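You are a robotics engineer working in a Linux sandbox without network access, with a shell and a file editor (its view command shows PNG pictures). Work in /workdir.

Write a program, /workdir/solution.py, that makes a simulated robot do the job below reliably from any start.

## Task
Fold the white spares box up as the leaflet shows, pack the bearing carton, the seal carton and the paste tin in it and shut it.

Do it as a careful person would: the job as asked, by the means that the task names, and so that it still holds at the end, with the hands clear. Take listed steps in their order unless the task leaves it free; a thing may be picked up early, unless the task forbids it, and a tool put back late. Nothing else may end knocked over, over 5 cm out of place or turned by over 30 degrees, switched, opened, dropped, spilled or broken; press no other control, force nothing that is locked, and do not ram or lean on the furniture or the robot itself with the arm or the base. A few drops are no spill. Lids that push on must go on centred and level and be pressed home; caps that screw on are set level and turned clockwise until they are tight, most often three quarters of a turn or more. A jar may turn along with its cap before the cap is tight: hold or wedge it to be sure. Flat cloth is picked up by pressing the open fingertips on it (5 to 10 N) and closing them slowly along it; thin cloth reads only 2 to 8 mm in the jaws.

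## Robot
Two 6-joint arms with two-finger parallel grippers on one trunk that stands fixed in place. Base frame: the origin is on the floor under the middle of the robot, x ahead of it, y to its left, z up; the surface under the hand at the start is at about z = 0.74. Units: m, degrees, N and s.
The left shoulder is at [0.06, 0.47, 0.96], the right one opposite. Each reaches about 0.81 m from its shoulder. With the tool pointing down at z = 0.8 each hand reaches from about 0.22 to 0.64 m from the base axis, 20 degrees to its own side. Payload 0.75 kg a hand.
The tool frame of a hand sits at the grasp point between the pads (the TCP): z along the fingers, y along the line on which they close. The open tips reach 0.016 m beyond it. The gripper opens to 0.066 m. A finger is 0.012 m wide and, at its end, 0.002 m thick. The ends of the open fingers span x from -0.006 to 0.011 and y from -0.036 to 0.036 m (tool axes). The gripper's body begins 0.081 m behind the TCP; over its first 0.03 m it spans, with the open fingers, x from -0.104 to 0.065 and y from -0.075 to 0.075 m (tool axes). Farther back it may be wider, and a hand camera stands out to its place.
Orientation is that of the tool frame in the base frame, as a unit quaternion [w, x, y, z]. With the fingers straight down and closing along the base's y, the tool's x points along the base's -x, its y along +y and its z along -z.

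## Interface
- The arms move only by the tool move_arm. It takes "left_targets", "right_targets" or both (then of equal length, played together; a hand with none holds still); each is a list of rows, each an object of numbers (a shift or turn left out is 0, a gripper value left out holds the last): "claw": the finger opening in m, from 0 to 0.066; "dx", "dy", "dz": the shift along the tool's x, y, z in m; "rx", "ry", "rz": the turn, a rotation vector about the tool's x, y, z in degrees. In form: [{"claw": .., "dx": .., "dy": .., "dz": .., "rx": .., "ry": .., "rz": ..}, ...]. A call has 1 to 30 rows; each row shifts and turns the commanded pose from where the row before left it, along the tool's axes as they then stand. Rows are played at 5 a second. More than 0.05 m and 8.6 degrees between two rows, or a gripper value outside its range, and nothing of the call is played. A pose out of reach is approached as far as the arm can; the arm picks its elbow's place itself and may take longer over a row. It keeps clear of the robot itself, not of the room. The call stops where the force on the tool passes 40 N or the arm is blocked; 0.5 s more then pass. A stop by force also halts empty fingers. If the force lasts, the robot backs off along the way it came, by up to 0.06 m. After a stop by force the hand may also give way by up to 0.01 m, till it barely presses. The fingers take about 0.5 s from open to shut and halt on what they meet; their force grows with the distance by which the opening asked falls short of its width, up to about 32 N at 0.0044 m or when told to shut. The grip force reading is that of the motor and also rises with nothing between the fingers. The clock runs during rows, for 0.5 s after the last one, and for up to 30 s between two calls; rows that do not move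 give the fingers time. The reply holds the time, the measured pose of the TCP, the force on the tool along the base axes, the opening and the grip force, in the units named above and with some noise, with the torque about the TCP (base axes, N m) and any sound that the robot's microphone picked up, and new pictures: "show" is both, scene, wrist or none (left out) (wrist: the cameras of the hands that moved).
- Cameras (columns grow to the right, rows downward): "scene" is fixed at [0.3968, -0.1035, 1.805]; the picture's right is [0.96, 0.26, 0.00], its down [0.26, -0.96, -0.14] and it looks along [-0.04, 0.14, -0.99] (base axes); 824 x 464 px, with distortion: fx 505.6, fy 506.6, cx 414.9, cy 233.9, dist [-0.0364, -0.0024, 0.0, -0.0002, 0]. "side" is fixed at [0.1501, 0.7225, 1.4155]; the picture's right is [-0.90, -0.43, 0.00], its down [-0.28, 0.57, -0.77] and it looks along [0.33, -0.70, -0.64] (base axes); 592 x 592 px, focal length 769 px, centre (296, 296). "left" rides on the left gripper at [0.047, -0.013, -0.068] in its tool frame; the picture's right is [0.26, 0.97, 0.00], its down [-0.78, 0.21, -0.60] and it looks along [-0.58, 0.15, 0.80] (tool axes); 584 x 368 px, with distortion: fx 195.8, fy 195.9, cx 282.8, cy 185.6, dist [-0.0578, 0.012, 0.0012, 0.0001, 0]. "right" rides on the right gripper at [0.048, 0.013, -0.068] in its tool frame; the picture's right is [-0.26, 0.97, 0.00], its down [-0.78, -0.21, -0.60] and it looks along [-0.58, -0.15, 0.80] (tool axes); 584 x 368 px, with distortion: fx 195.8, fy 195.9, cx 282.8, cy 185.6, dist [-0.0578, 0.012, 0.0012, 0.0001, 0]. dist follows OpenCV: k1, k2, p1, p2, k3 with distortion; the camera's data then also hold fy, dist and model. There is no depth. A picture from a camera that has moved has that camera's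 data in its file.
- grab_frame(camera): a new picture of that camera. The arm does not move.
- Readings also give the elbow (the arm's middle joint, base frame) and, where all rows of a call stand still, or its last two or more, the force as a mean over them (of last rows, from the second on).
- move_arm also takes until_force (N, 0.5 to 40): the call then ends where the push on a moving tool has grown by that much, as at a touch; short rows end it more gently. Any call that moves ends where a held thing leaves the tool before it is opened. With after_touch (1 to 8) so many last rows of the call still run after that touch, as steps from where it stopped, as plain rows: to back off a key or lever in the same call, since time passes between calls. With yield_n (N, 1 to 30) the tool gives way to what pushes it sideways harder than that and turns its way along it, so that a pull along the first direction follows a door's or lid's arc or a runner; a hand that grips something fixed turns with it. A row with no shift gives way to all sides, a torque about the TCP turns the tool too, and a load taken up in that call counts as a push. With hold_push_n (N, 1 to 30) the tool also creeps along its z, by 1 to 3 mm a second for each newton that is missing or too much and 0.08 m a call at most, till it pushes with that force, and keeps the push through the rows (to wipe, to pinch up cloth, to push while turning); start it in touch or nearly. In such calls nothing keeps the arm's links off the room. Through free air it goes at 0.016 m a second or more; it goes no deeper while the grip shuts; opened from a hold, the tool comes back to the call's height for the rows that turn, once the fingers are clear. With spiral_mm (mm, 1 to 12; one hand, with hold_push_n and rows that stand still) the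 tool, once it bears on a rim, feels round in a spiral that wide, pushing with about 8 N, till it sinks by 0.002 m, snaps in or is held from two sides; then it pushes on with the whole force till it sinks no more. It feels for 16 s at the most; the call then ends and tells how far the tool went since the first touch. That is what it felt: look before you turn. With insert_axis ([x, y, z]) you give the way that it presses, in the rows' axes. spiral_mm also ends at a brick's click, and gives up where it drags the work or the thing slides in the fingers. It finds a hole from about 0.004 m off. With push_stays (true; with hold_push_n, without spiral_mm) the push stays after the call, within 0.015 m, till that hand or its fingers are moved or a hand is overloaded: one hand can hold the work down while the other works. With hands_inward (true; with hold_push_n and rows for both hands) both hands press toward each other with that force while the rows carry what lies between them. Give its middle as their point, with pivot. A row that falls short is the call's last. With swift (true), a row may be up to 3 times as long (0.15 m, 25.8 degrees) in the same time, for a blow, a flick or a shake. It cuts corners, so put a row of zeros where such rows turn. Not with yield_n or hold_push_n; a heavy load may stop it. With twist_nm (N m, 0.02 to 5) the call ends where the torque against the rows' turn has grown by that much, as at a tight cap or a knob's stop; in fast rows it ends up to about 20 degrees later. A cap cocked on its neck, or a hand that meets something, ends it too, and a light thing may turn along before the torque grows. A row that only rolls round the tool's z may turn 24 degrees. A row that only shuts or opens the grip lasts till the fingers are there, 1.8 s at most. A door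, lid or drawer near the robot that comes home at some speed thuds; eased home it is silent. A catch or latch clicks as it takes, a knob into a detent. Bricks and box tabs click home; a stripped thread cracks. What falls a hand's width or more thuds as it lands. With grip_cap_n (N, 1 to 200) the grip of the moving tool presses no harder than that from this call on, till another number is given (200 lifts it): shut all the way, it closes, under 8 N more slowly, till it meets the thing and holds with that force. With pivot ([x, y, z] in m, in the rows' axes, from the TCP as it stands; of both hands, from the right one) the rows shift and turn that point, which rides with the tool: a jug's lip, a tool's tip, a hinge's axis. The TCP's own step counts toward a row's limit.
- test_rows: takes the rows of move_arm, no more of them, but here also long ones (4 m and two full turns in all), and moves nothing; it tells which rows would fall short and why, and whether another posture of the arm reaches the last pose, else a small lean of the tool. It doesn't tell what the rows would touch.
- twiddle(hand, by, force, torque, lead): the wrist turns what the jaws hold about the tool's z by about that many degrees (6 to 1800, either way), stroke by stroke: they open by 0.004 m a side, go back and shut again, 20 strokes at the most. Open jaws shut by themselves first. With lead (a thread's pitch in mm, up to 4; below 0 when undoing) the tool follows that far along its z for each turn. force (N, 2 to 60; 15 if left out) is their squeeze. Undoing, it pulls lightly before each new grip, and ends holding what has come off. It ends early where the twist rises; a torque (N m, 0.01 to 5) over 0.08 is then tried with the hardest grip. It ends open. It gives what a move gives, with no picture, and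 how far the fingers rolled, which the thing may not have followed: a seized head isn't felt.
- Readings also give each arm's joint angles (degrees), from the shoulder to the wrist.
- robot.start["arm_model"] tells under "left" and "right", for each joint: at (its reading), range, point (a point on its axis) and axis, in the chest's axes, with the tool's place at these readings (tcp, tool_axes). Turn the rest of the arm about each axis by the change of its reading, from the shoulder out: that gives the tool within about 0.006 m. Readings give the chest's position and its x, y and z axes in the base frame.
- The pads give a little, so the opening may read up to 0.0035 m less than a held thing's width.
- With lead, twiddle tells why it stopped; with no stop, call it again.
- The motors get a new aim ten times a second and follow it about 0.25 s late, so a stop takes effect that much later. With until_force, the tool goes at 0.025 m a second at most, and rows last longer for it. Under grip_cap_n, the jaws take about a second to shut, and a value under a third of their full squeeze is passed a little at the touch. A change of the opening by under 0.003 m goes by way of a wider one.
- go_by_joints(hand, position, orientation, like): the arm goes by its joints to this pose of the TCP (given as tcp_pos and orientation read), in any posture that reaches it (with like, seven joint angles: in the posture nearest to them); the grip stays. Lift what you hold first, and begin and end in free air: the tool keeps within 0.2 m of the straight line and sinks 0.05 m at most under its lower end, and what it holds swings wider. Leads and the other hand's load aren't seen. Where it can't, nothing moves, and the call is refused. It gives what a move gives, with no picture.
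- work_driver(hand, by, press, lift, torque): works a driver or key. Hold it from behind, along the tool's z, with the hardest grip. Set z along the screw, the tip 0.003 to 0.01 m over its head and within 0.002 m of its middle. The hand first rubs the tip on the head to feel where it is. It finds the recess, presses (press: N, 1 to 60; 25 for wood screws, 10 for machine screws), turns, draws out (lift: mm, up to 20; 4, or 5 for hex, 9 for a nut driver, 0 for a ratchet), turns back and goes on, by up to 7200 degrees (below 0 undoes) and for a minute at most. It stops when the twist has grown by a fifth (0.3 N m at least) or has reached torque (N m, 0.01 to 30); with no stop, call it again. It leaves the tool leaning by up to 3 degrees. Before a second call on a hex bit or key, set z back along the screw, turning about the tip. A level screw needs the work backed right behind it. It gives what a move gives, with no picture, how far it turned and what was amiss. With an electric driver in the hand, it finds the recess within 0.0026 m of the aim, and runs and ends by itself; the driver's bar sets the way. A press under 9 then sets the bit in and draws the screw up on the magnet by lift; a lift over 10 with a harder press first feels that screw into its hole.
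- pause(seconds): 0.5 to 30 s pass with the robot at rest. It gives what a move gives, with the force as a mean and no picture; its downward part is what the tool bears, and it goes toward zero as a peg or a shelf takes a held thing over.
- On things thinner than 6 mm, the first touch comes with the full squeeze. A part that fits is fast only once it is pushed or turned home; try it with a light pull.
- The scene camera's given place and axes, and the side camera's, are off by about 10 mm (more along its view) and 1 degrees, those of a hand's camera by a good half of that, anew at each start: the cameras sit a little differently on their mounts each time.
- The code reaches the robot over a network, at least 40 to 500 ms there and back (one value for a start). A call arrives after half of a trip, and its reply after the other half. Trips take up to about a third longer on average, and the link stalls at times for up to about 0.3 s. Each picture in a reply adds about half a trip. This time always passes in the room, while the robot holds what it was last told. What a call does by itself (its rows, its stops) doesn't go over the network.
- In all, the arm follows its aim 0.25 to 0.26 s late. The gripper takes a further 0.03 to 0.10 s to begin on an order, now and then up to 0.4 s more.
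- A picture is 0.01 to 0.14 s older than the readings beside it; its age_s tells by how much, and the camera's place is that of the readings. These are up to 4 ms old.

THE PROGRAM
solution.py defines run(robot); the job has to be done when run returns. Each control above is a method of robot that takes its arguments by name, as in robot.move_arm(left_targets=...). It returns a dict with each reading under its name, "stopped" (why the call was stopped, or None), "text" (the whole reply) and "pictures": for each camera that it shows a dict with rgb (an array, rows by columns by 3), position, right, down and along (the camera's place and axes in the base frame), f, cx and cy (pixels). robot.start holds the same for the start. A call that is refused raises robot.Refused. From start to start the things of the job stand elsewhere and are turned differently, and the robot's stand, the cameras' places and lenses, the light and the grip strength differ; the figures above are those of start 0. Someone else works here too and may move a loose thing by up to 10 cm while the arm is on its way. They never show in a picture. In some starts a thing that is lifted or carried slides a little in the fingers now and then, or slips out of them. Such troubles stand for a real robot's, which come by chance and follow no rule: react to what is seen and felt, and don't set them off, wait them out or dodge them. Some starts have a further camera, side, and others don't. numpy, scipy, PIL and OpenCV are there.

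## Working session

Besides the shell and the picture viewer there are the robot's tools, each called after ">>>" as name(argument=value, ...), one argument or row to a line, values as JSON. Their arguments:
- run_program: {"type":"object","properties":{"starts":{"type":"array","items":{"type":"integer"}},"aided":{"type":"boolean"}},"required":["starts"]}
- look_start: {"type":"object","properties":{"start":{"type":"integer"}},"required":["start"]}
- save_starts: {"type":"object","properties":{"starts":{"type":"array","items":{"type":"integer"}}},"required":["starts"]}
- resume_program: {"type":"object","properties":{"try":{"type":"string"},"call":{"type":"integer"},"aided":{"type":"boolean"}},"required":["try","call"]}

Start 0 reads:
t: 0.0
left_tcp_pos: [0.3345, 0.2514, 1.0637]
left_orientation: [-0.004, 0.001, 1.0, 0.003]
left_contact_force: [1.0, 0.8, 0.3]
left_moment: [0.03, 0.06, 0.0]
left_opening: 0.0661
left_gripper_force: 0.0
left_joint angles: [38.5, -1.2, 0.0, 90.8, 0.0, 91.1, 38.4]
left_elbow: [0.1022, 0.4372, 1.261]
right_tcp_pos: [0.2899, -0.0016, 1.0347]
right_orientation: [-0.004, -0.001, 1.0, -0.007]
right_contact_force: [-1.1, -0.2, -0.1]
right_moment: [0.02, -0.01, 0.02]
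right_opening: 0.0661
right_gripper_force: 0.0
right_joint angles: [63.8, 39.2, 0.0, 35.4, 0.0, 106.3, 63.7]
right_elbow: [0.1641, -0.258, 1.155]
chest position: [-0.0, 0.0, 0.9601]
chest axes: [[1.0, 0.0, 0.0], [0.0, 1.0, 0.0], [0.0, 0.0, 1.0]]
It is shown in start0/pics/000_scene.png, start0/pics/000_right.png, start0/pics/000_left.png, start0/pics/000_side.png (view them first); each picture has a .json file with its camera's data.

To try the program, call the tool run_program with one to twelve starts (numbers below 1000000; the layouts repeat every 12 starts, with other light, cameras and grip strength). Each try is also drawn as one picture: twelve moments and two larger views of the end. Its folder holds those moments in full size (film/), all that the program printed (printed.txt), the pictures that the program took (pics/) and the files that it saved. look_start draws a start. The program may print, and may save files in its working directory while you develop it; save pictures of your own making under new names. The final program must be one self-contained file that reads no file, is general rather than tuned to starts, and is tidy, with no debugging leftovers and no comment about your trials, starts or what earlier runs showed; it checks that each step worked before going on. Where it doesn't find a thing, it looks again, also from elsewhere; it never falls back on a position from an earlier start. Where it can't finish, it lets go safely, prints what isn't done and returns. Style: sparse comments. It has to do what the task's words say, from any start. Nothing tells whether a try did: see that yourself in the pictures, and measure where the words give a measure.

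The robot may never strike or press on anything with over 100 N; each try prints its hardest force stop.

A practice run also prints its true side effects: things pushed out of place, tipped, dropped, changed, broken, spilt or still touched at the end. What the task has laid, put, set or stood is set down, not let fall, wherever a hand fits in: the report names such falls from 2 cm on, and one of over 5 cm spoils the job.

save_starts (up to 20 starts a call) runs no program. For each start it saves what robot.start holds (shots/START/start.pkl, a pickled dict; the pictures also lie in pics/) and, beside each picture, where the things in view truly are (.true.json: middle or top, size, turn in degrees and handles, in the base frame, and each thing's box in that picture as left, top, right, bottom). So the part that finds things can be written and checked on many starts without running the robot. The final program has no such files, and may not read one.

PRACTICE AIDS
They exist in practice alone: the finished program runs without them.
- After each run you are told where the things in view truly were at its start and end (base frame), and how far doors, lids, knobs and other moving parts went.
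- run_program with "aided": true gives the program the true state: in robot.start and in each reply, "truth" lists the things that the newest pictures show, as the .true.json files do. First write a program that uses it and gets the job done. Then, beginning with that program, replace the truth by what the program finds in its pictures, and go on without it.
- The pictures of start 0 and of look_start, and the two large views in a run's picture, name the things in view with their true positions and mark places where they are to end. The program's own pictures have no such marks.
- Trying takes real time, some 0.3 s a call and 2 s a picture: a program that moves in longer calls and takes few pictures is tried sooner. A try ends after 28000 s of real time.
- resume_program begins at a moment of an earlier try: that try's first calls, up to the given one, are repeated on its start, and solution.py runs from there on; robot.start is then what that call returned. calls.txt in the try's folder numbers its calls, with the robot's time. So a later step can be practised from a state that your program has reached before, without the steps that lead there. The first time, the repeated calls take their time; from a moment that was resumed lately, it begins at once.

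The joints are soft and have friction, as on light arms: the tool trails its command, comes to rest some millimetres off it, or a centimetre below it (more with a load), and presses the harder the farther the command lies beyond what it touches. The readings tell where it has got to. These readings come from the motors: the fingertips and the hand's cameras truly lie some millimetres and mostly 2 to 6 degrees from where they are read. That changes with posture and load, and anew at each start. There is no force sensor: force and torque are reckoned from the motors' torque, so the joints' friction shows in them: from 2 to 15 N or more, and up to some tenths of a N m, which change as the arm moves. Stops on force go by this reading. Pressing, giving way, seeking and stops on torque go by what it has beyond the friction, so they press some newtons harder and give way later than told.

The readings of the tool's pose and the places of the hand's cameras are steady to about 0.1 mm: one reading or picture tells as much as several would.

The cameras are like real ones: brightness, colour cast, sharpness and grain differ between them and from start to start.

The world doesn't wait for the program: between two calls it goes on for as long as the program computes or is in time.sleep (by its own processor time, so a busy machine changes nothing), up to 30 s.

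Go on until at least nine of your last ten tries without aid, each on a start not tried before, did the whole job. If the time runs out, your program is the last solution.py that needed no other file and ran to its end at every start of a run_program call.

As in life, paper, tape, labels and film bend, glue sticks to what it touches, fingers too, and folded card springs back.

```bash
cd /workdir && ls -laR . | head -50 && cat start0/pics/*.json
```

```text
.:
total 16
drwxr-xr-x  4 agent agent 4096 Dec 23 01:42 .
drwxr-xr-x 22 root  root  4096 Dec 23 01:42 ..
drwxr-xr-x  2 agent agent 4096 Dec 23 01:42 pics
drwxr-xr-x  3 agent agent 4096 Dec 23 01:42 start0

./pics:
total 8
drwxr-xr-x 2 agent agent 4096 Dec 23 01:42 .
drwxr-xr-x 4 agent agent 4096 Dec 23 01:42 ..

./start0:
total 12
drwxr-xr-x 3 agent agent 4096 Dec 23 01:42 .
drwxr-xr-x 4 agent agent 4096 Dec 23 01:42 ..
drwxr-xr-x 2 agent agent 4096 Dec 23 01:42 pics

./start0/pics:
total 1784
drwxr-xr-x 2 agent agent   4096 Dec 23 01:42 .
drwxr-xr-x 3 agent agent   4096 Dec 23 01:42 ..
-rw-r--r-- 1 agent agent    275 Jan  1  1970 000_left.json
-rw-r--r-- 1 agent agent 311318 Jan  1  1970 000_left.png
-rw-r--r-- 1 agent agent    275 Jan  1  1970 000_right.json
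-rw-r--r-- 1 agent agent 355995 Jan  1  1970 000_right.png
-rw-r--r-- 1 agent agent    272 Jan  1  1970 000_scene.json
-rw-r--r-- 1 agent agent 547324 Jan  1  1970 000_scene.png
-rw-r--r-- 1 agent agent    199 Jan  1  1970 000_side.json
-rw-r--r-- 1 agent agent 578494 Jan  1  1970 000_side.png
{"position": [0.2879, 0.2384, 1.1324], "right": [-0.2538, 0.9672, 0.0096], "down": [0.7811, 0.1992, 0.5917], "along": [0.5705, 0.1577, -0.8061], "f": 195.8, "cx": 282.8, "cy": 185.6, "fy": 195.9, "dist": [-0.0578, 0.012, 0.0012, 0.0001, 0], "model": "radial", "age_s": 0.037}{"position": [0.2429, 0.0115, 1.1019], "right": [0.2548, 0.9669, -0.015], "down": [0.7799, -0.1963, 0.5943], "along": [0.5717, -0.163, -0.8041], "f": 195.8, "cx": 282.8, "cy": 185.6, "fy": 195.9, "dist": [-0.0578, 0.012, 0.0012, 0.0001, 0], "model": "radial", "age_s": 0.038}{"position": [0.3968, -0.1035, 1.805], "right": [0.965, 0.2622, 0.0], "down": [0.2596, -0.9555, -0.1401], "along": [-0.0367, 0.1352, -0.9901], "f": 505.6, "cx": 414.9, "cy": 233.9, "fy": 506.6, "dist": [-0.0364, -0.0024, 0.0, -0.0002, 0], "model": "radial", "age_s": 0.13}{"position": [0.1501, 0.7225, 1.4155], "right": [-0.9017, -0.4324, 0.0], "down": [-0.2753, 0.5741, -0.7711], "along": [0.3334, -0.6953, -0.6367], "f": 769.1, "cx": 296.0, "cy": 296.0, "age_s": 0.118}
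```

View /workdir/start0/pics/000_scene.png

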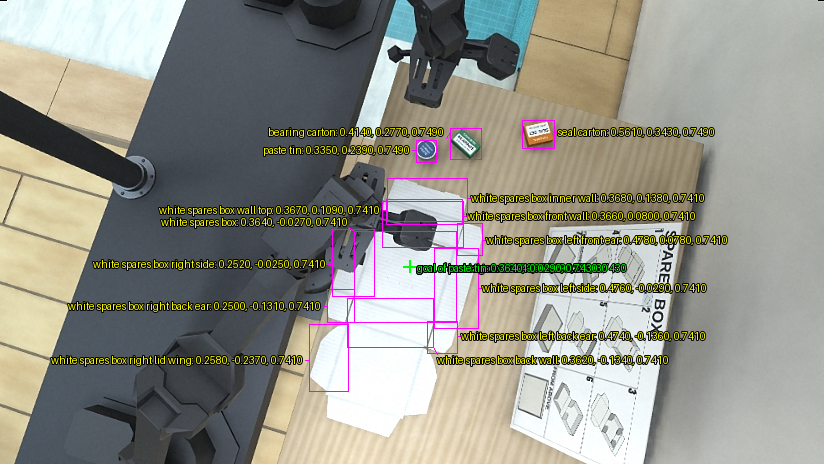

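View /workdir/start0/pics/000_side.png

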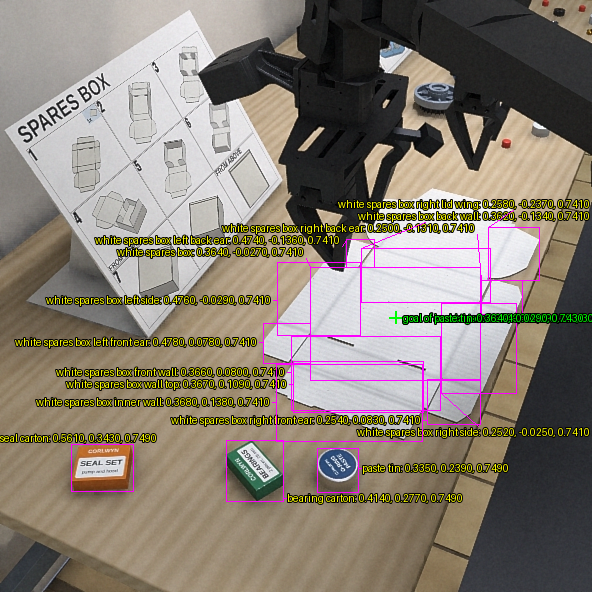

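View /workdir/start0/pics/000_left.png

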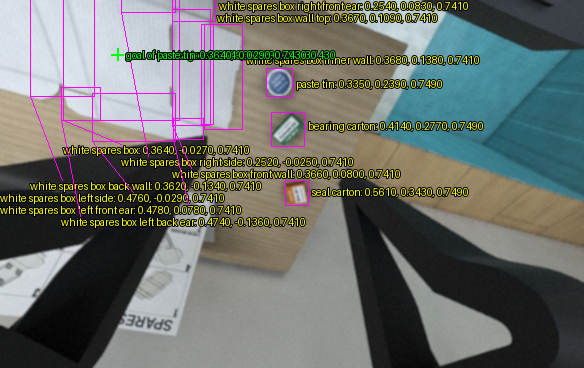

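View /workdir/start0/pics/000_right.png

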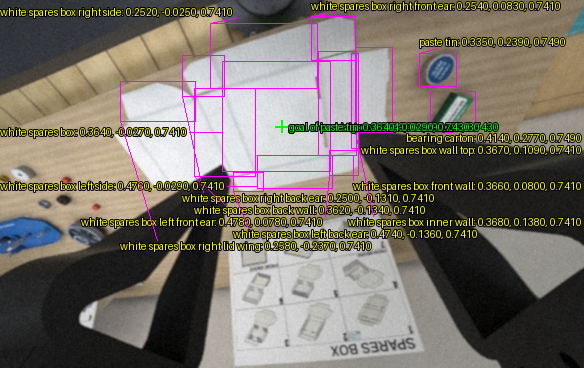

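>>> save_starts(
  starts=[0,1,2,3,4,5,6,7,8,9,10,11,12,13,14,15,16,17,18,19],
)

```text
shots/0: start.pkl, pics/000_scene.true.json, pics/000_right.true.json, pics/000_left.true.json, pics/000_side.true.json
shots/1: start.pkl, pics/000_scene.true.json, pics/000_right.true.json, pics/000_left.true.json, pics/000_side.true.json
shots/2: start.pkl, pics/000_scene.true.json, pics/000_right.true.json, pics/000_left.true.json, pics/000_side.true.json
shots/3: start.pkl, pics/000_scene.true.json, pics/000_right.true.json, pics/000_left.true.json, pics/000_side.true.json
shots/4: start.pkl, pics/000_scene.true.json, pics/000_right.true.json, pics/000_left.true.json, pics/000_side.true.json
shots/5: start.pkl, pics/000_scene.true.json, pics/000_right.true.json, pics/000_left.true.json, pics/000_side.true.json
shots/6: start.pkl, pics/000_scene.true.json, pics/000_right.true.json, pics/000_left.true.json, pics/000_side.true.json
shots/7: start.pkl, pics/000_scene.true.json, pics/000_right.true.json, pics/000_left.true.json, pics/000_side.true.json
shots/8: start.pkl, pics/000_scene.true.json, pics/000_right.true.json, pics/000_left.true.json, pics/000_side.true.json
shots/9: start.pkl, pics/000_scene.true.json, pics/000_right.true.json, pics/000_left.true.json, pics/000_side.true.json
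shots/10: start.pkl, pics/000_scene.true.json, pics/000_right.true.json, pics/000_left.true.json, pics/000_side.true.json
shots/11: start.pkl, pics/000_scene.true.json, pics/000_right.true.json, pics/000_left.true.json, pics/000_side.true.json
shots/12: start.pkl, pics/000_scene.true.json, pics/000_right.true.json, pics/000_left.true.json, pics/000_side.true.json
shots/13: start.pkl, pics/000_scene.true.json, pics/000_right.true.json, pics/000_left.true.json, pics/000_side.true.json
shots/14: start.pkl, pics/000_scene.true.json, pics/000_right.true.json, pics/000_left.true.json, pics/000_side.true.json
shots/15: start.pkl, pics/000_scene.true.json, pics/000_right.true.json, pics/000_left.true.json, pics/000_side.true.json
shots/16: start.pkl, pics/000_scene.true.json, pics/000_right.true.json, pics/000_left.true.json, pics/000_side.true.json
shots/17: start.pkl, pics/000_scene.true.json, pics/000_right.true.json, pics/000_left.true.json, pics/000_side.true.json
shots/18: start.pkl, pics/000_scene.true.json, pics/000_right.true.json, pics/000_left.true.json, pics/000_side.true.json
shots/19: start.pkl, pics/000_scene.true.json, pics/000_right.true.json, pics/000_left.true.json, pics/000_side.true.json
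```

```bash
cd /workdir && ls -R shots | head -50; nproc; free -g; python3 -c "import cv2,scipy,numpy;print(cv2.__version__,scipy.__version__,numpy.__version__)"; pip list 2>/dev/null
```

```text
shots:
0
1
10
11
12
13
14
15
16
17
18
19
2
3
4
5
6
7
8
9

shots/0:
pics
start.pkl

shots/0/pics:
000_left.json
000_left.png
000_left.true.json
000_right.json
000_right.png
000_right.true.json
000_scene.json
000_scene.png
000_scene.true.json
000_side.json
000_side.png
000_side.true.json

shots/1:
pics
start.pkl

shots/1/pics:
000_left.json
000_left.png
000_left.true.json
000_right.json
000_right.png
2
               total        used        free      shared  buff/cache   available
Mem:               3           0           3           0           0           3
Swap:              0           0           0
4.12.0 1.16.1 2.3.5
```

```bash
cd /workdir && cat shots/0/pics/000_scene.true.json; echo; python3 -c "
import pickle
s=pickle.load(open('shots/0/start.pkl','rb'))
for k,v in s.items():
    if k=='pictures':
        for c,p in v.items(): print(c,{a:(b if a!='rgb' else b.shape) for a,b in p.items()})
    else: print(k,':',v)
"; python3 --version; python3 -c "
import pkgutil
print([m.name for m in pkgutil.iter_modules() if 'site-packages' in str(m.module_finder) or 'dist-packages' in str(m.module_finder)])"; which gcc g++ cc
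```

```text
{"time_s": 0.0, "things": [{"name": "white spares box", "centre": [0.364, -0.027, 0.741], "size": [0.173, 0.163, 0.003], "yaw": 179.0, "tilt": 0, "foot_top_z": [0.74, 0.743], "box": [354, 231, 456, 322]}, {"name": "bearing carton", "centre": [0.414, 0.277, 0.749], "size": [0.058, 0.034, 0.019], "yaw": -27.0, "tilt": 0, "foot_top_z": [0.74, 0.759], "box": [450, 128, 481, 159]}, {"name": "white spares box inside", "top": [0.364, -0.029, 0.743], "size": [0.146, 0.126], "yaw": 179.0}, {"name": "seal carton", "centre": [0.561, 0.343, 0.749], "size": [0.056, 0.046, 0.018], "yaw": -151.0, "tilt": 0, "foot_top_z": [0.74, 0.758], "box": [522, 120, 554, 148]}, {"name": "paste tin", "centre": [0.335, 0.239, 0.749], "size": [0.044, 0.044, 0.019], "yaw": -33.0, "tilt": 0, "foot_top_z": [0.74, 0.759], "box": [416, 140, 436, 162]}, {"name": "white spares box right side", "centre": [0.252, -0.025, 0.741], "moves": "turns", "axis": [0.02, 1.0, 0.0], "pivot": [0.278, -0.025, 0.741], "now": 0.0, "shut_open": [90.0, 0.0], "box": [332, 229, 374, 296]}, {"name": "white spares box right front ear", "centre": [0.254, 0.083, 0.741], "handles": [[0.259, 0.105, 0.741]], "moves": "turns", "axis": [1.0, -0.02, 0.0], "pivot": [0.253, 0.054, 0.741], "now": -0.0, "shut_open": [90.0, 0.0]}, {"name": "white spares box front wall", "centre": [0.366, 0.08, 0.741], "moves": "turns", "axis": [1.0, -0.02, 0.0], "pivot": [0.366, 0.055, 0.741], "now": -0.0, "shut_open": [90.0, 0.0], "box": [382, 201, 463, 247]}, {"name": "white spares box wall top", "centre": [0.367, 0.109, 0.741], "moves": "turns", "axis": [1.0, -0.02, 0.0], "pivot": [0.367, 0.106, 0.741], "now": -0.0, "shut_open": [90.0, 0.0], "box": [386, 199, 462, 224]}, {"name": "white spares box right back ear", "centre": [0.25, -0.131, 0.741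], "handles": [[0.254, -0.153, 0.741]], "moves": "turns", "axis": [-1.0, 0.02, 0.0], "pivot": [0.25, -0.103, 0.741], "now": 0.0, "shut_open": [90.0, 0.0], "box": [327, 289, 354, 322]}, {"name": "white spares box back wall", "centre": [0.362, -0.134, 0.741], "moves": "turns", "axis": [-1.0, 0.02, 0.0], "pivot": [0.363, -0.109, 0.741], "now": -0.0, "shut_open": [90.0, 0.0], "box": [347, 298, 433, 347]}, {"name": "white spares box inner wall", "centre": [0.368, 0.138, 0.741], "handles": [[0.368, 0.155, 0.741]], "moves": "turns", "axis": [1.0, -0.02, 0.0], "pivot": [0.367, 0.112, 0.741], "now": -0.0, "shut_open": [90.0, 0.0], "box": [387, 178, 467, 221]}, {"name": "white spares box left side", "centre": [0.476, -0.029, 0.741], "moves": "turns", "axis": [-0.02, -1.0, 0.0], "pivot": [0.451, -0.029, 0.741], "now": 0.0, "shut_open": [90.0, 0.0], "box": [434, 248, 478, 328]}, {"name": "white spares box left front ear", "centre": [0.478, 0.078, 0.741], "handles": [[0.469, 0.101, 0.741]], "moves": "turns", "axis": [1.0, -0.02, 0.0], "pivot": [0.479, 0.049, 0.741], "now": -0.0, "shut_open": [90.0, 0.0], "box": [457, 223, 482, 255]}, {"name": "white spares box left back ear", "centre": [0.474, -0.136, 0.741], "handles": [[0.463, -0.158, 0.741]], "moves": "turns", "axis": [-1.0, 0.02, 0.0], "pivot": [0.475, -0.107, 0.741], "now": 0.0, "shut_open": [90.0, 0.0], "box": [427, 321, 457, 353]}, {"name": "white spares box right lid wing", "centre": [0.258, -0.237, 0.741], "handles": [[0.243, -0.249, 0.741]], "moves": "turns", "axis": [0.02, 1.0, 0.0], "pivot": [0.278, -0.235, 0.741], "now": 0.0, "shut_open": [90.0, 0.0], "box": [309, 324, 348, 391]}]}
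stopped : None
text : t: 0.0
left_tcp_pos: [0.3345, 0.2514, 1.0637]
left_orientation: [-0.004, 0.001, 1.0, 0.003]
left_contact_force: [1.0, 0.8, 0.3]
left_moment: [0.03, 0.06, 0.0]
left_opening: 0.0661
left_gripper_force: 0.0
left_joint angles: [38.5, -1.2, 0.0, 90.8, 0.0, 91.1, 38.4]
left_elbow: [0.1022, 0.4372, 1.261]
right_tcp_pos: [0.2899, -0.0016, 1.0347]
right_orientation: [-0.004, -0.001, 1.0, -0.007]
right_contact_force: [-1.1, -0.2, -0.1]
right_moment: [0.02, -0.01, 0.02]
right_opening: 0.0661
right_gripper_force: 0.0
right_joint angles: [63.8, 39.2, 0.0, 35.4, 0.0, 106.3, 63.7]
right_elbow: [0.1641, -0.258, 1.155]
chest position: [-0.0, 0.0, 0.9601]
chest axes: [[1.0, 0.0, 0.0], [0.0, 1.0, 0.0], [0.0, 0.0, 1.0]]
t : 0.0
left_tcp_pos : [0.3345, 0.2514, 1.0637]
left_orientation : [-0.004, 0.001, 1.0, 0.003]
left_contact_force : [1.0, 0.8, 0.3]
left_moment : [0.03, 0.06, 0.0]
left_opening : 0.0661
left_gripper_force : 0.0
left_joint angles : [38.5, -1.2, 0.0, 90.8, 0.0, 91.1, 38.4]
left_elbow : [0.1022, 0.4372, 1.261]
right_tcp_pos : [0.2899, -0.0016, 1.0347]
right_orientation : [-0.004, -0.001, 1.0, -0.007]
right_contact_force : [-1.1, -0.2, -0.1]
right_moment : [0.02, -0.01, 0.02]
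right_opening : 0.0661
right_gripper_force : 0.0
right_joint angles : [63.8, 39.2, 0.0, 35.4, 0.0, 106.3, 63.7]
right_elbow : [0.1641, -0.258, 1.155]
chest position : [-0.0, 0.0, 0.9601]
chest axes : [[1.0, 0.0, 0.0], [0.0, 1.0, 0.0], [0.0, 0.0, 1.0]]
scene {'position': array([ 0.3968, -0.1035,  1.805 ]), 'right': array([0.965 , 0.2622, 0.    ]), 'down': array([ 0.2596, -0.9555, -0.1401]), 'along': array([-0.0367,  0.1352, -0.9901]), 'f': 505.6, 'cx': 414.9, 'cy': 233.9, 'fy': 506.6, 'dist': array([-0.0364, -0.0024,  0.    , -0.0002,  0.    ]), 'model': 'radial', 'age_s': 0.13, 'rgb': (464, 824, 3)}
right {'position': array([0.2429, 0.0115, 1.1019]), 'right': array([ 0.2548,  0.9669, -0.015 ]), 'down': array([ 0.7799, -0.1963,  0.5943]), 'along': array([ 0.5717, -0.163 , -0.8041]), 'f': 195.8, 'cx': 282.8, 'cy': 185.6, 'fy': 195.9, 'dist': array([-0.0578,  0.012 ,  0.0012,  0.0001,  0.    ]), 'model': 'radial', 'age_s': 0.038, 'rgb': (368, 584, 3)}
left {'position': array([0.2879, 0.2384, 1.1324]), 'right': array([-0.2538,  0.9672,  0.0096]), 'down': array([0.7811, 0.1992, 0.5917]), 'along': array([ 0.5705,  0.1577, -0.8061]), 'f': 195.8, 'cx': 282.8, 'cy': 185.6, 'fy': 195.9, 'dist': array([-0.0578,  0.012 ,  0.0012,  0.0001,  0.    ]), 'model': 'radial', 'age_s': 0.037, 'rgb': (368, 584, 3)}
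side {'position': array([0.1501, 0.7225, 1.4155]), 'right': array([-0.9017, -0.4324,  0.    ]), 'down': array([-0.2753,  0.5741, -0.7711]), 'along': array([ 0.3334, -0.6953, -0.6367]), 'f': 769.1, 'cx': 296.0, 'cy': 296.0, 'age_s': 0.118, 'rgb': (592, 592, 3)}
arm_model : {'left': {'at': [38.54, -1.2, 0.0, 90.79, 0.01, 91.08, 38.43], 'range': [[-175.0, 175.0], [-104.0, 70.0], [0.0, 0.0], [2.0, 178.0], [-175.0, 175.0], [-105.0, 126.0], [-175.0, 175.0]], 'point': [[0.06, 0.47, -0.048], [0.06, 0.47, 0.0], [0.06, 0.47, 0.0], [0.1017, 0.4368, 0.3012], [0.2581, 0.3122, 0.3026], [0.3363, 0.2499, 0.3033], [0.3353, 0.2506, 0.1986]], 'axis': [[0.0, 0.0, -1.0], [0.6231, 0.7822, 0.0], [0.0, 0.0, 0.0], [0.6231, 0.7822, 0.0], [-0.7821, 0.6231, -0.0072], [0.6231, 0.7822, -0.0002], [0.0091, -0.0071, 0.9999]], 'slides': [False, False, False, False, False, False, False], 'tcp': [0.3345, 0.2513, 0.1036], 'tool_axes': [[-1.0, 0.0011, 0.0084], [0.0011, 1.0, 0.0071], [-0.0083, 0.0071, -0.9999]]}, 'right': {'at': [63.83, 39.18, 0.0, 35.45, 0.02, 106.27, 63.67], 'range': [[-175.0, 175.0], [-104.0, 70.0], [0.0, 0.0], [2.0, 178.0], [-175.0, 175.0], [-105.0, 126.0], [-175.0, 175.0]], 'point': [[0.06, -0.47, -0.0481], [0.06, -0.47, 0.0], [0.06, -0.47, 0.0], [0.1639, -0.2585, 0.1949], [0.249, -0.0854, 0.2479], [0.2915, 0.0012, 0.2744], [0.2907, -0.0003, 0.1697]], 'axis': [[0.0, 0.0, 1.0], [-0.8975, 0.441, 0.0], [0.0, 0.0, 0.0], [-0.8975, 0.441, 0.0], [0.4252, 0.8654, 0.2651], [-0.8976, 0.4409, 0.0004], [-0.0073, -0.0139, -0.9999]], 'slides': [False, False, False, False, False, False, False], 'tcp': [0.2901, -0.0016, 0.0747], 'tool_axes': [[-1.0, -0.0022, 0.0065], [-0.0023, 0.9999, -0.0139], [-0.0065, -0.0139, -0.9999]]}}
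Python 3.13.15
['OpenGL', 'PIL', 'absl', 'etils', 'fsspec', 'glfw', 'importlib_resources', 'mujoco', 'numpy', 'scipy', 'typing_extensions', 'zipp']which: no gcc in (/usr/local/sbin:/usr/local/bin:/usr/sbin:/usr/bin:/sbin:/bin)
which: no g++ in (/usr/local/sbin:/usr/local/bin:/usr/sbin:/usr/bin:/sbin:/bin)
which: no cc in (/usr/local/sbin:/usr/local/bin:/usr/sbin:/usr/bin:/sbin:/bin)
```

View /workdir/shots/0/pics/000_side.png

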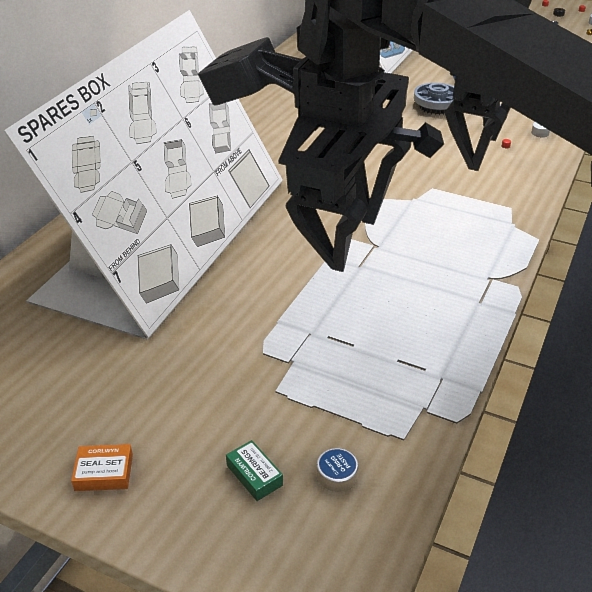

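View /workdir/shots/0/pics/000_scene.png

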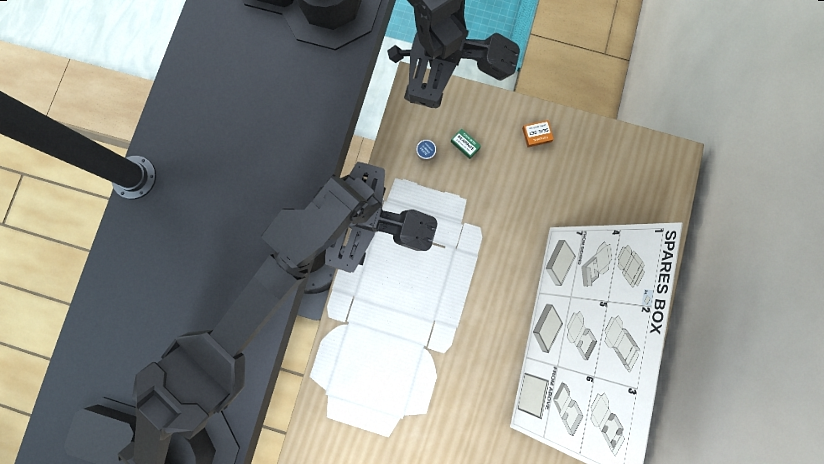

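```bash
cd /workdir && mkdir -p my && python3 -c "
import cv2,numpy as np
ims=[cv2.imread(f'shots/{i}/pics/000_scene.png') for i in range(12)]
print([i.shape for i in ims])
ims=[cv2.resize(i,(618,348),interpolation=cv2.INTER_AREA) for i in ims]
for k,i in enumerate(ims): cv2.putText(i,str(k),(5,30),0,1,(0,0,255),2)
cv2.imwrite('my/all_scene.png',np.vstack([np.hstack(ims[r*3:r*3+3]) for r in range(4)]))
ims=[cv2.imread(f'shots/{i}/pics/000_side.png') for i in range(12)]
print([i.shape for i in ims])
ims=[cv2.resize(i,(460,460),interpolation=cv2.INTER_AREA) for i in ims]
for k,i in enumerate(ims): cv2.putText(i,str(k),(5,30),0,1,(0,0,255),2)
cv2.imwrite('my/all_side.png',np.vstack([np.hstack(ims[r*4:r*4+4]) for r in range(3)]))
"
python3 -c "
import json,pickle,glob
for i in range(20):
    T={}
    for f in glob.glob(f'shots/{i}/pics/*.true.json'):
        for t in json.load(open(f))['things']: T[t['name']]=t
    s=pickle.load(open(f'shots/{i}/start.pkl','rb'))
    print(i,s['chest position'],s['left_tcp_pos'],s['right_tcp_pos'],s['pictures']['scene']['position'],s['pictures']['scene']['f'],s['pictures']['side']['position'])
    for n,t in T.items():
        if 'size' in t: print('    ',n,t.get('centre',t.get('top')),t['size'],t['yaw'])
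"
```

```text
[(464, 824, 3), (464, 824, 3), (464, 824, 3), (464, 824, 3), (464, 824, 3), (464, 824, 3), (464, 824, 3), (464, 824, 3), (464, 824, 3), (464, 824, 3), (464, 824, 3), (464, 824, 3)]
[(592, 592, 3), (592, 592, 3), (592, 592, 3), (592, 592, 3), (592, 592, 3), (592, 592, 3), (592, 592, 3), (592, 592, 3), (592, 592, 3), (592, 592, 3), (592, 592, 3), (592, 592, 3)]
0 [-0.0, 0.0, 0.9601] [0.3345, 0.2514, 1.0637] [0.2899, -0.0016, 1.0347] [ 0.3968 -0.1035  1.805 ] 505.6 [0.1501 0.7225 1.4155]
     white spares box [0.364, -0.027, 0.741] [0.173, 0.163, 0.003] 179.0
     bearing carton [0.414, 0.277, 0.749] [0.058, 0.034, 0.019] -27.0
     white spares box inside [0.364, -0.029, 0.743] [0.146, 0.126] 179.0
     seal carton [0.561, 0.343, 0.749] [0.056, 0.046, 0.018] -151.0
     paste tin [0.335, 0.239, 0.749] [0.044, 0.044, 0.019] -33.0
1 [-0.0001, 0.0001, 0.9601] [0.3612, 0.2115, 1.0344] [0.3517, -0.04, 1.0009] [ 0.2719 -0.1411  1.7436] 482.7 [ 0.0418 -0.9033  2.2049]
     white spares box [0.471, -0.048, 0.741] [0.173, 0.163, 0.003] 180.0
     bearing carton [0.398, 0.26, 0.749] [0.058, 0.034, 0.019] -40.0
     white spares box inside [0.471, -0.05, 0.743] [0.146, 0.126] 180.0
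     seal carton [0.528, 0.232, 0.749] [0.056, 0.046, 0.018] -94.0
     paste tin [0.629, 0.236, 0.749] [0.044, 0.044, 0.019] 45.0
2 [0.0002, -0.0001, 0.9599] [0.3807, 0.286, 0.978] [0.2878, -0.0332, 1.0414] [ 0.1205 -0.0914  1.7965] 583.3 [ 0.1045 -0.7335  1.4341]
     white spares box [0.374, -0.029, 0.741] [0.173, 0.163, 0.003] -174.0
     bearing carton [0.389, 0.273, 0.749] [0.058, 0.034, 0.019] 165.0
     white spares box inside [0.374, -0.031, 0.743] [0.146, 0.126] -174.0
     seal carton [0.638, 0.282, 0.749] [0.056, 0.046, 0.018] 22.0
     paste tin [0.286, 0.217, 0.749] [0.044, 0.044, 0.019] -175.0
3 [-0.0, 0.0001, 0.9599] [0.358, 0.2836, 1.025] [0.2825, -0.0656, 1.0229] [0.2207 0.0812 1.8258] 416.6 [ 0.758  -0.5625  1.5946]
     white spares box [0.447, -0.062, 0.741] [0.173, 0.163, 0.003] 164.0
     bearing carton [0.562, 0.274, 0.749] [0.058, 0.034, 0.019] 118.0
     white spares box inside [0.446, -0.064, 0.743] [0.146, 0.126] 164.0
     seal carton [0.468, 0.205, 0.749] [0.056, 0.046, 0.018] 175.0
     paste tin [0.324, 0.279, 0.749] [0.044, 0.044, 0.019] 82.0
4 [-0.0001, 0.0, 0.9599] [0.3839, 0.3167, 1.0646] [0.2886, -0.0288, 1.0489] [ 0.1698 -0.0586  1.8014] 484.5 [ 0.8338 -0.525   1.5523]
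     white spares box [0.407, -0.038, 0.741] [0.173, 0.163, 0.003] -168.0
     bearing carton [0.426, 0.224, 0.749] [0.058, 0.034, 0.019] -112.0
     white spares box inside [0.408, -0.04, 0.743] [0.146, 0.126] -168.0
     seal carton [0.584, 0.336, 0.749] [0.056, 0.046, 0.018] 152.0
     paste tin [0.33, 0.27, 0.749] [0.044, 0.044, 0.019] -89.0
5 [-0.0, 0.0001, 0.9601] [0.4263, 0.4018, 0.976] [0.2843, -0.0554, 1.0035] [ 0.2196 -0.0829  1.7476] 576.0 [ 0.4803 -0.6572  1.426 ]
     white spares box [0.406, 0.002, 0.741] [0.173, 0.163, 0.003] -156.0
     bearing carton [0.323, 0.289, 0.749] [0.058, 0.034, 0.019] -151.0
     white spares box inside [0.407, 0.001, 0.743] [0.146, 0.126] -156.0
     seal carton [0.601, 0.276, 0.749] [0.056, 0.046, 0.018] -10.0
     paste tin [0.501, 0.266, 0.749] [0.044, 0.044, 0.019] -122.0
6 [-0.0, -0.0001, 0.9599] [0.344, 0.3201, 1.0395] [0.3505, -0.0461, 1.0155] [0.6036 0.2783 1.7483] 546.3 [-0.79   -1.1296  2.2863]
     white spares box [0.383, -0.05, 0.741] [0.173, 0.163, 0.003] -168.0
     bearing carton [0.432, 0.352, 0.749] [0.058, 0.034, 0.019] 94.0
     white spares box inside [0.383, -0.052, 0.743] [0.146, 0.126] -168.0
     seal carton [0.556, 0.231, 0.749] [0.056, 0.046, 0.018] -24.0
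     paste tin [0.382, 0.265, 0.749] [0.044, 0.044, 0.019] -14.0
7 [-0.0001, 0.0, 0.96] [0.333, 0.254, 1.0639] [0.2838, -0.0602, 1.0493] [0.545  0.0944 1.7734] 478.4 [0.0687 0.9917 1.5441]
     white spares box [0.36, -0.042, 0.741] [0.173, 0.163, 0.003] -151.0
     bearing carton [0.335, 0.283, 0.749] [0.058, 0.034, 0.019] 103.0
     white spares box inside [0.361, -0.043, 0.743] [0.146, 0.126] -151.0
     seal carton [0.437, 0.229, 0.749] [0.056, 0.046, 0.018] -161.0
     paste tin [0.528, 0.245, 0.749] [0.044, 0.044, 0.019] 68.0
8 [-0.0, 0.0001, 0.96] [0.2882, 0.034, 1.0434] [0.4142, -0.3206, 0.9764] [0.1739 0.2404 2.0303] 598.6 [0.599  0.9956 1.9367]
     white spares box [0.392, -0.271, 0.741] [0.173, 0.163, 0.003] 146.0
     bearing carton [0.469, 0.014, 0.749] [0.058, 0.034, 0.019] -126.0
     white spares box inside [0.391, -0.273, 0.743] [0.146, 0.126] 146.0
     seal carton [0.519, -0.046, 0.749] [0.056, 0.046, 0.018] -6.0
     paste tin [0.382, -0.023, 0.749] [0.044, 0.044, 0.019] 176.0
     box leaflet [0.504, -0.549, 0.873] [0.42, 0.193, 0.265] -131.0
9 [-0.0, -0.0001, 0.9599] [0.3516, 0.4667, 1.0234] [0.2896, 0.0023, 1.041] [0.2495 0.3068 1.7718] 461.5 [ 0.1351 -0.6403  1.4205]
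     white spares box [0.334, -0.004, 0.741] [0.173, 0.163, 0.003] 174.0
     bearing carton [0.38, 0.36, 0.749] [0.058, 0.034, 0.019] 2.0
     white spares box inside [0.334, -0.005, 0.743] [0.146, 0.126] 174.0
     seal carton [0.482, 0.276, 0.749] [0.056, 0.046, 0.018] 4.0
     paste tin [0.482, 0.361, 0.749] [0.044, 0.044, 0.019] 12.0
10 [0.0002, -0.0001, 0.9599] [0.4586, 0.3367, 0.9805] [0.3512, -0.0431, 1.0259] [0.0601 0.2786 2.1056] 586.1 [0.0894 1.7235 2.1797]
     white spares box [0.377, -0.061, 0.741] [0.173, 0.163, 0.003] -162.0
     bearing carton [0.528, 0.226, 0.749] [0.058, 0.034, 0.019] 9.0
     white spares box inside [0.377, -0.062, 0.743] [0.146, 0.126] -162.0
     seal carton [0.35, 0.303, 0.749] [0.056, 0.046, 0.018] 5.0
     paste tin [0.31, 0.231, 0.749] [0.044, 0.044, 0.019] 60.0
11 [0.0001, -0.0001, 0.9599] [0.2895, 0.0243, 1.061] [0.3177, -0.3476, 1.0358] [ 0.1063 -0.0804  1.6897] 598.6 [0.4384 0.4118 1.4283]
     white spares box [0.415, -0.267, 0.741] [0.173, 0.163, 0.003] 136.0
     bearing carton [0.502, 0.026, 0.749] [0.058, 0.034, 0.019] -152.0
     white spares box inside [0.414, -0.268, 0.743] [0.146, 0.126] 136.0
     seal carton [0.371, -0.051, 0.749] [0.056, 0.046, 0.018] -148.0
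     paste tin [0.639, -0.154, 0.749] [0.044, 0.044, 0.019] 106.0
12 [0.0, -0.0001, 0.9601] [0.432, 0.3502, 0.9888] [0.3537, -0.0062, 0.988] [ 0.4882 -0.041   1.803 ] 425.6 [-0.3387  0.6326  1.7337]
     white spares box [0.364, -0.027, 0.741] [0.173, 0.163, 0.003] 179.0
     bearing carton [0.414, 0.277, 0.749] [0.058, 0.034, 0.019] -27.0
     white spares box inside [0.364, -0.029, 0.743] [0.146, 0.126] 179.0
     seal carton [0.561, 0.343, 0.749] [0.056, 0.046, 0.018] -151.0
     paste tin [0.335, 0.239, 0.749] [0.044, 0.044, 0.019] -33.0
13 [0.0001, 0.0, 0.96] [0.3612, 0.211, 1.0347] [0.2782, -0.0832, 1.053] [ 0.2923 -0.1354  1.748 ] 476.6 [-0.1243  0.4541  1.3163]
     white spares box [0.471, -0.048, 0.741] [0.173, 0.163, 0.003] 180.0
     bearing carton [0.398, 0.26, 0.749] [0.058, 0.034, 0.019] -40.0
     white spares box inside [0.471, -0.05, 0.743] [0.146, 0.126] 180.0
     seal carton [0.528, 0.232, 0.749] [0.056, 0.046, 0.018] -94.0
     paste tin [0.629, 0.236, 0.749] [0.044, 0.044, 0.019] 45.0
14 [-0.0001, 0.0, 0.9599] [0.429, 0.4114, 1.0502] [0.2862, -0.0442, 1.0649] [ 0.004  -0.1269  2.0857] 598.6 [-0.0251  0.4436  1.5869]
     white spares box [0.374, -0.029, 0.741] [0.173, 0.163, 0.003] -174.0
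     bearing carton [0.389, 0.273, 0.749] [0.058, 0.034, 0.019] 165.0
     white spares box inside [0.374, -0.031, 0.743] [0.146, 0.126] -174.0
     seal carton [0.638, 0.282, 0.749] [0.056, 0.046, 0.018] 22.0
     paste tin [0.286, 0.217, 0.749] [0.044, 0.044, 0.019] -175.0
15 [-0.0, 0.0001, 0.9601] [0.4223, 0.3283, 0.9741] [0.3419, -0.0915, 1.0042] [0.0953 0.0764 2.1584] 598.6 [0.2495 1.1155 2.1426]
     white spares box [0.447, -0.062, 0.741] [0.173, 0.163, 0.003] 164.0
     bearing carton [0.562, 0.274, 0.749] [0.058, 0.034, 0.019] 118.0
     white spares box inside [0.446, -0.064, 0.743] [0.146, 0.126] 164.0
     seal carton [0.468, 0.205, 0.749] [0.056, 0.046, 0.018] 175.0
     paste tin [0.324, 0.279, 0.749] [0.044, 0.044, 0.019] 82.0
16 [0.0001, -0.0002, 0.9601] [0.4518, 0.3603, 1.046] [0.3441, -0.0817, 1.0046] [0.2454 0.116  1.8131] 373.4 [-0.2533 -0.3419  1.4463]
     white spares box [0.407, -0.038, 0.741] [0.173, 0.163, 0.003] -168.0
     bearing carton [0.426, 0.224, 0.749] [0.058, 0.034, 0.019] -112.0
     white spares box inside [0.408, -0.04, 0.743] [0.146, 0.126] -168.0
     seal carton [0.584, 0.336, 0.749] [0.056, 0.046, 0.018] 152.0
     paste tin [0.33, 0.27, 0.749] [0.044, 0.044, 0.019] -89.0
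17 [0.0001, -0.0, 0.96] [0.4067, 0.3967, 1.0473] [0.2889, -0.0088, 0.9445] [0.2332 0.0557 1.7573] 425.7 [ 0.2208 -0.8342  1.7389]
     white spares box [0.406, 0.002, 0.741] [0.173, 0.163, 0.003] -156.0
     bearing carton [0.323, 0.289, 0.749] [0.058, 0.034, 0.019] -151.0
     white spares box inside [0.407, 0.001, 0.743] [0.146, 0.126] -156.0
     seal carton [0.601, 0.276, 0.749] [0.056, 0.046, 0.018] -10.0
     paste tin [0.501, 0.266, 0.749] [0.044, 0.044, 0.019] -122.0
18 [0.0002, 0.0, 0.96] [0.3695, 0.3273, 0.9891] [0.2841, -0.0576, 1.0277] [0.2869 0.256  1.7685] 405.1 [ 0.0494 -0.4228  1.6159]
     white spares box [0.383, -0.05, 0.741] [0.173, 0.163, 0.003] -168.0
     bearing carton [0.432, 0.352, 0.749] [0.058, 0.034, 0.019] 94.0
     white spares box inside [0.383, -0.052, 0.743] [0.146, 0.126] -168.0
     seal carton [0.556, 0.231, 0.749] [0.056, 0.046, 0.018] -24.0
     paste tin [0.382, 0.265, 0.749] [0.044, 0.044, 0.019] -14.0
19 [0.0001, -0.0, 0.96] [0.4399, 0.3416, 1.0071] [0.3511, -0.0451, 1.0092] [0.4492 0.1155 1.7772] 485.2 [-0.4502 -0.9474  1.9602]
     white spares box [0.36, -0.042, 0.741] [0.173, 0.163, 0.003] -151.0
     bearing carton [0.335, 0.283, 0.749] [0.058, 0.034, 0.019] 103.0
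     white spares box inside [0.361, -0.043, 0.743] [0.146, 0.126] -151.0
     seal carton [0.437, 0.229, 0.749] [0.056, 0.046, 0.018] -161.0
     paste tin [0.528, 0.245, 0.749] [0.044, 0.044, 0.019] 68.0
```

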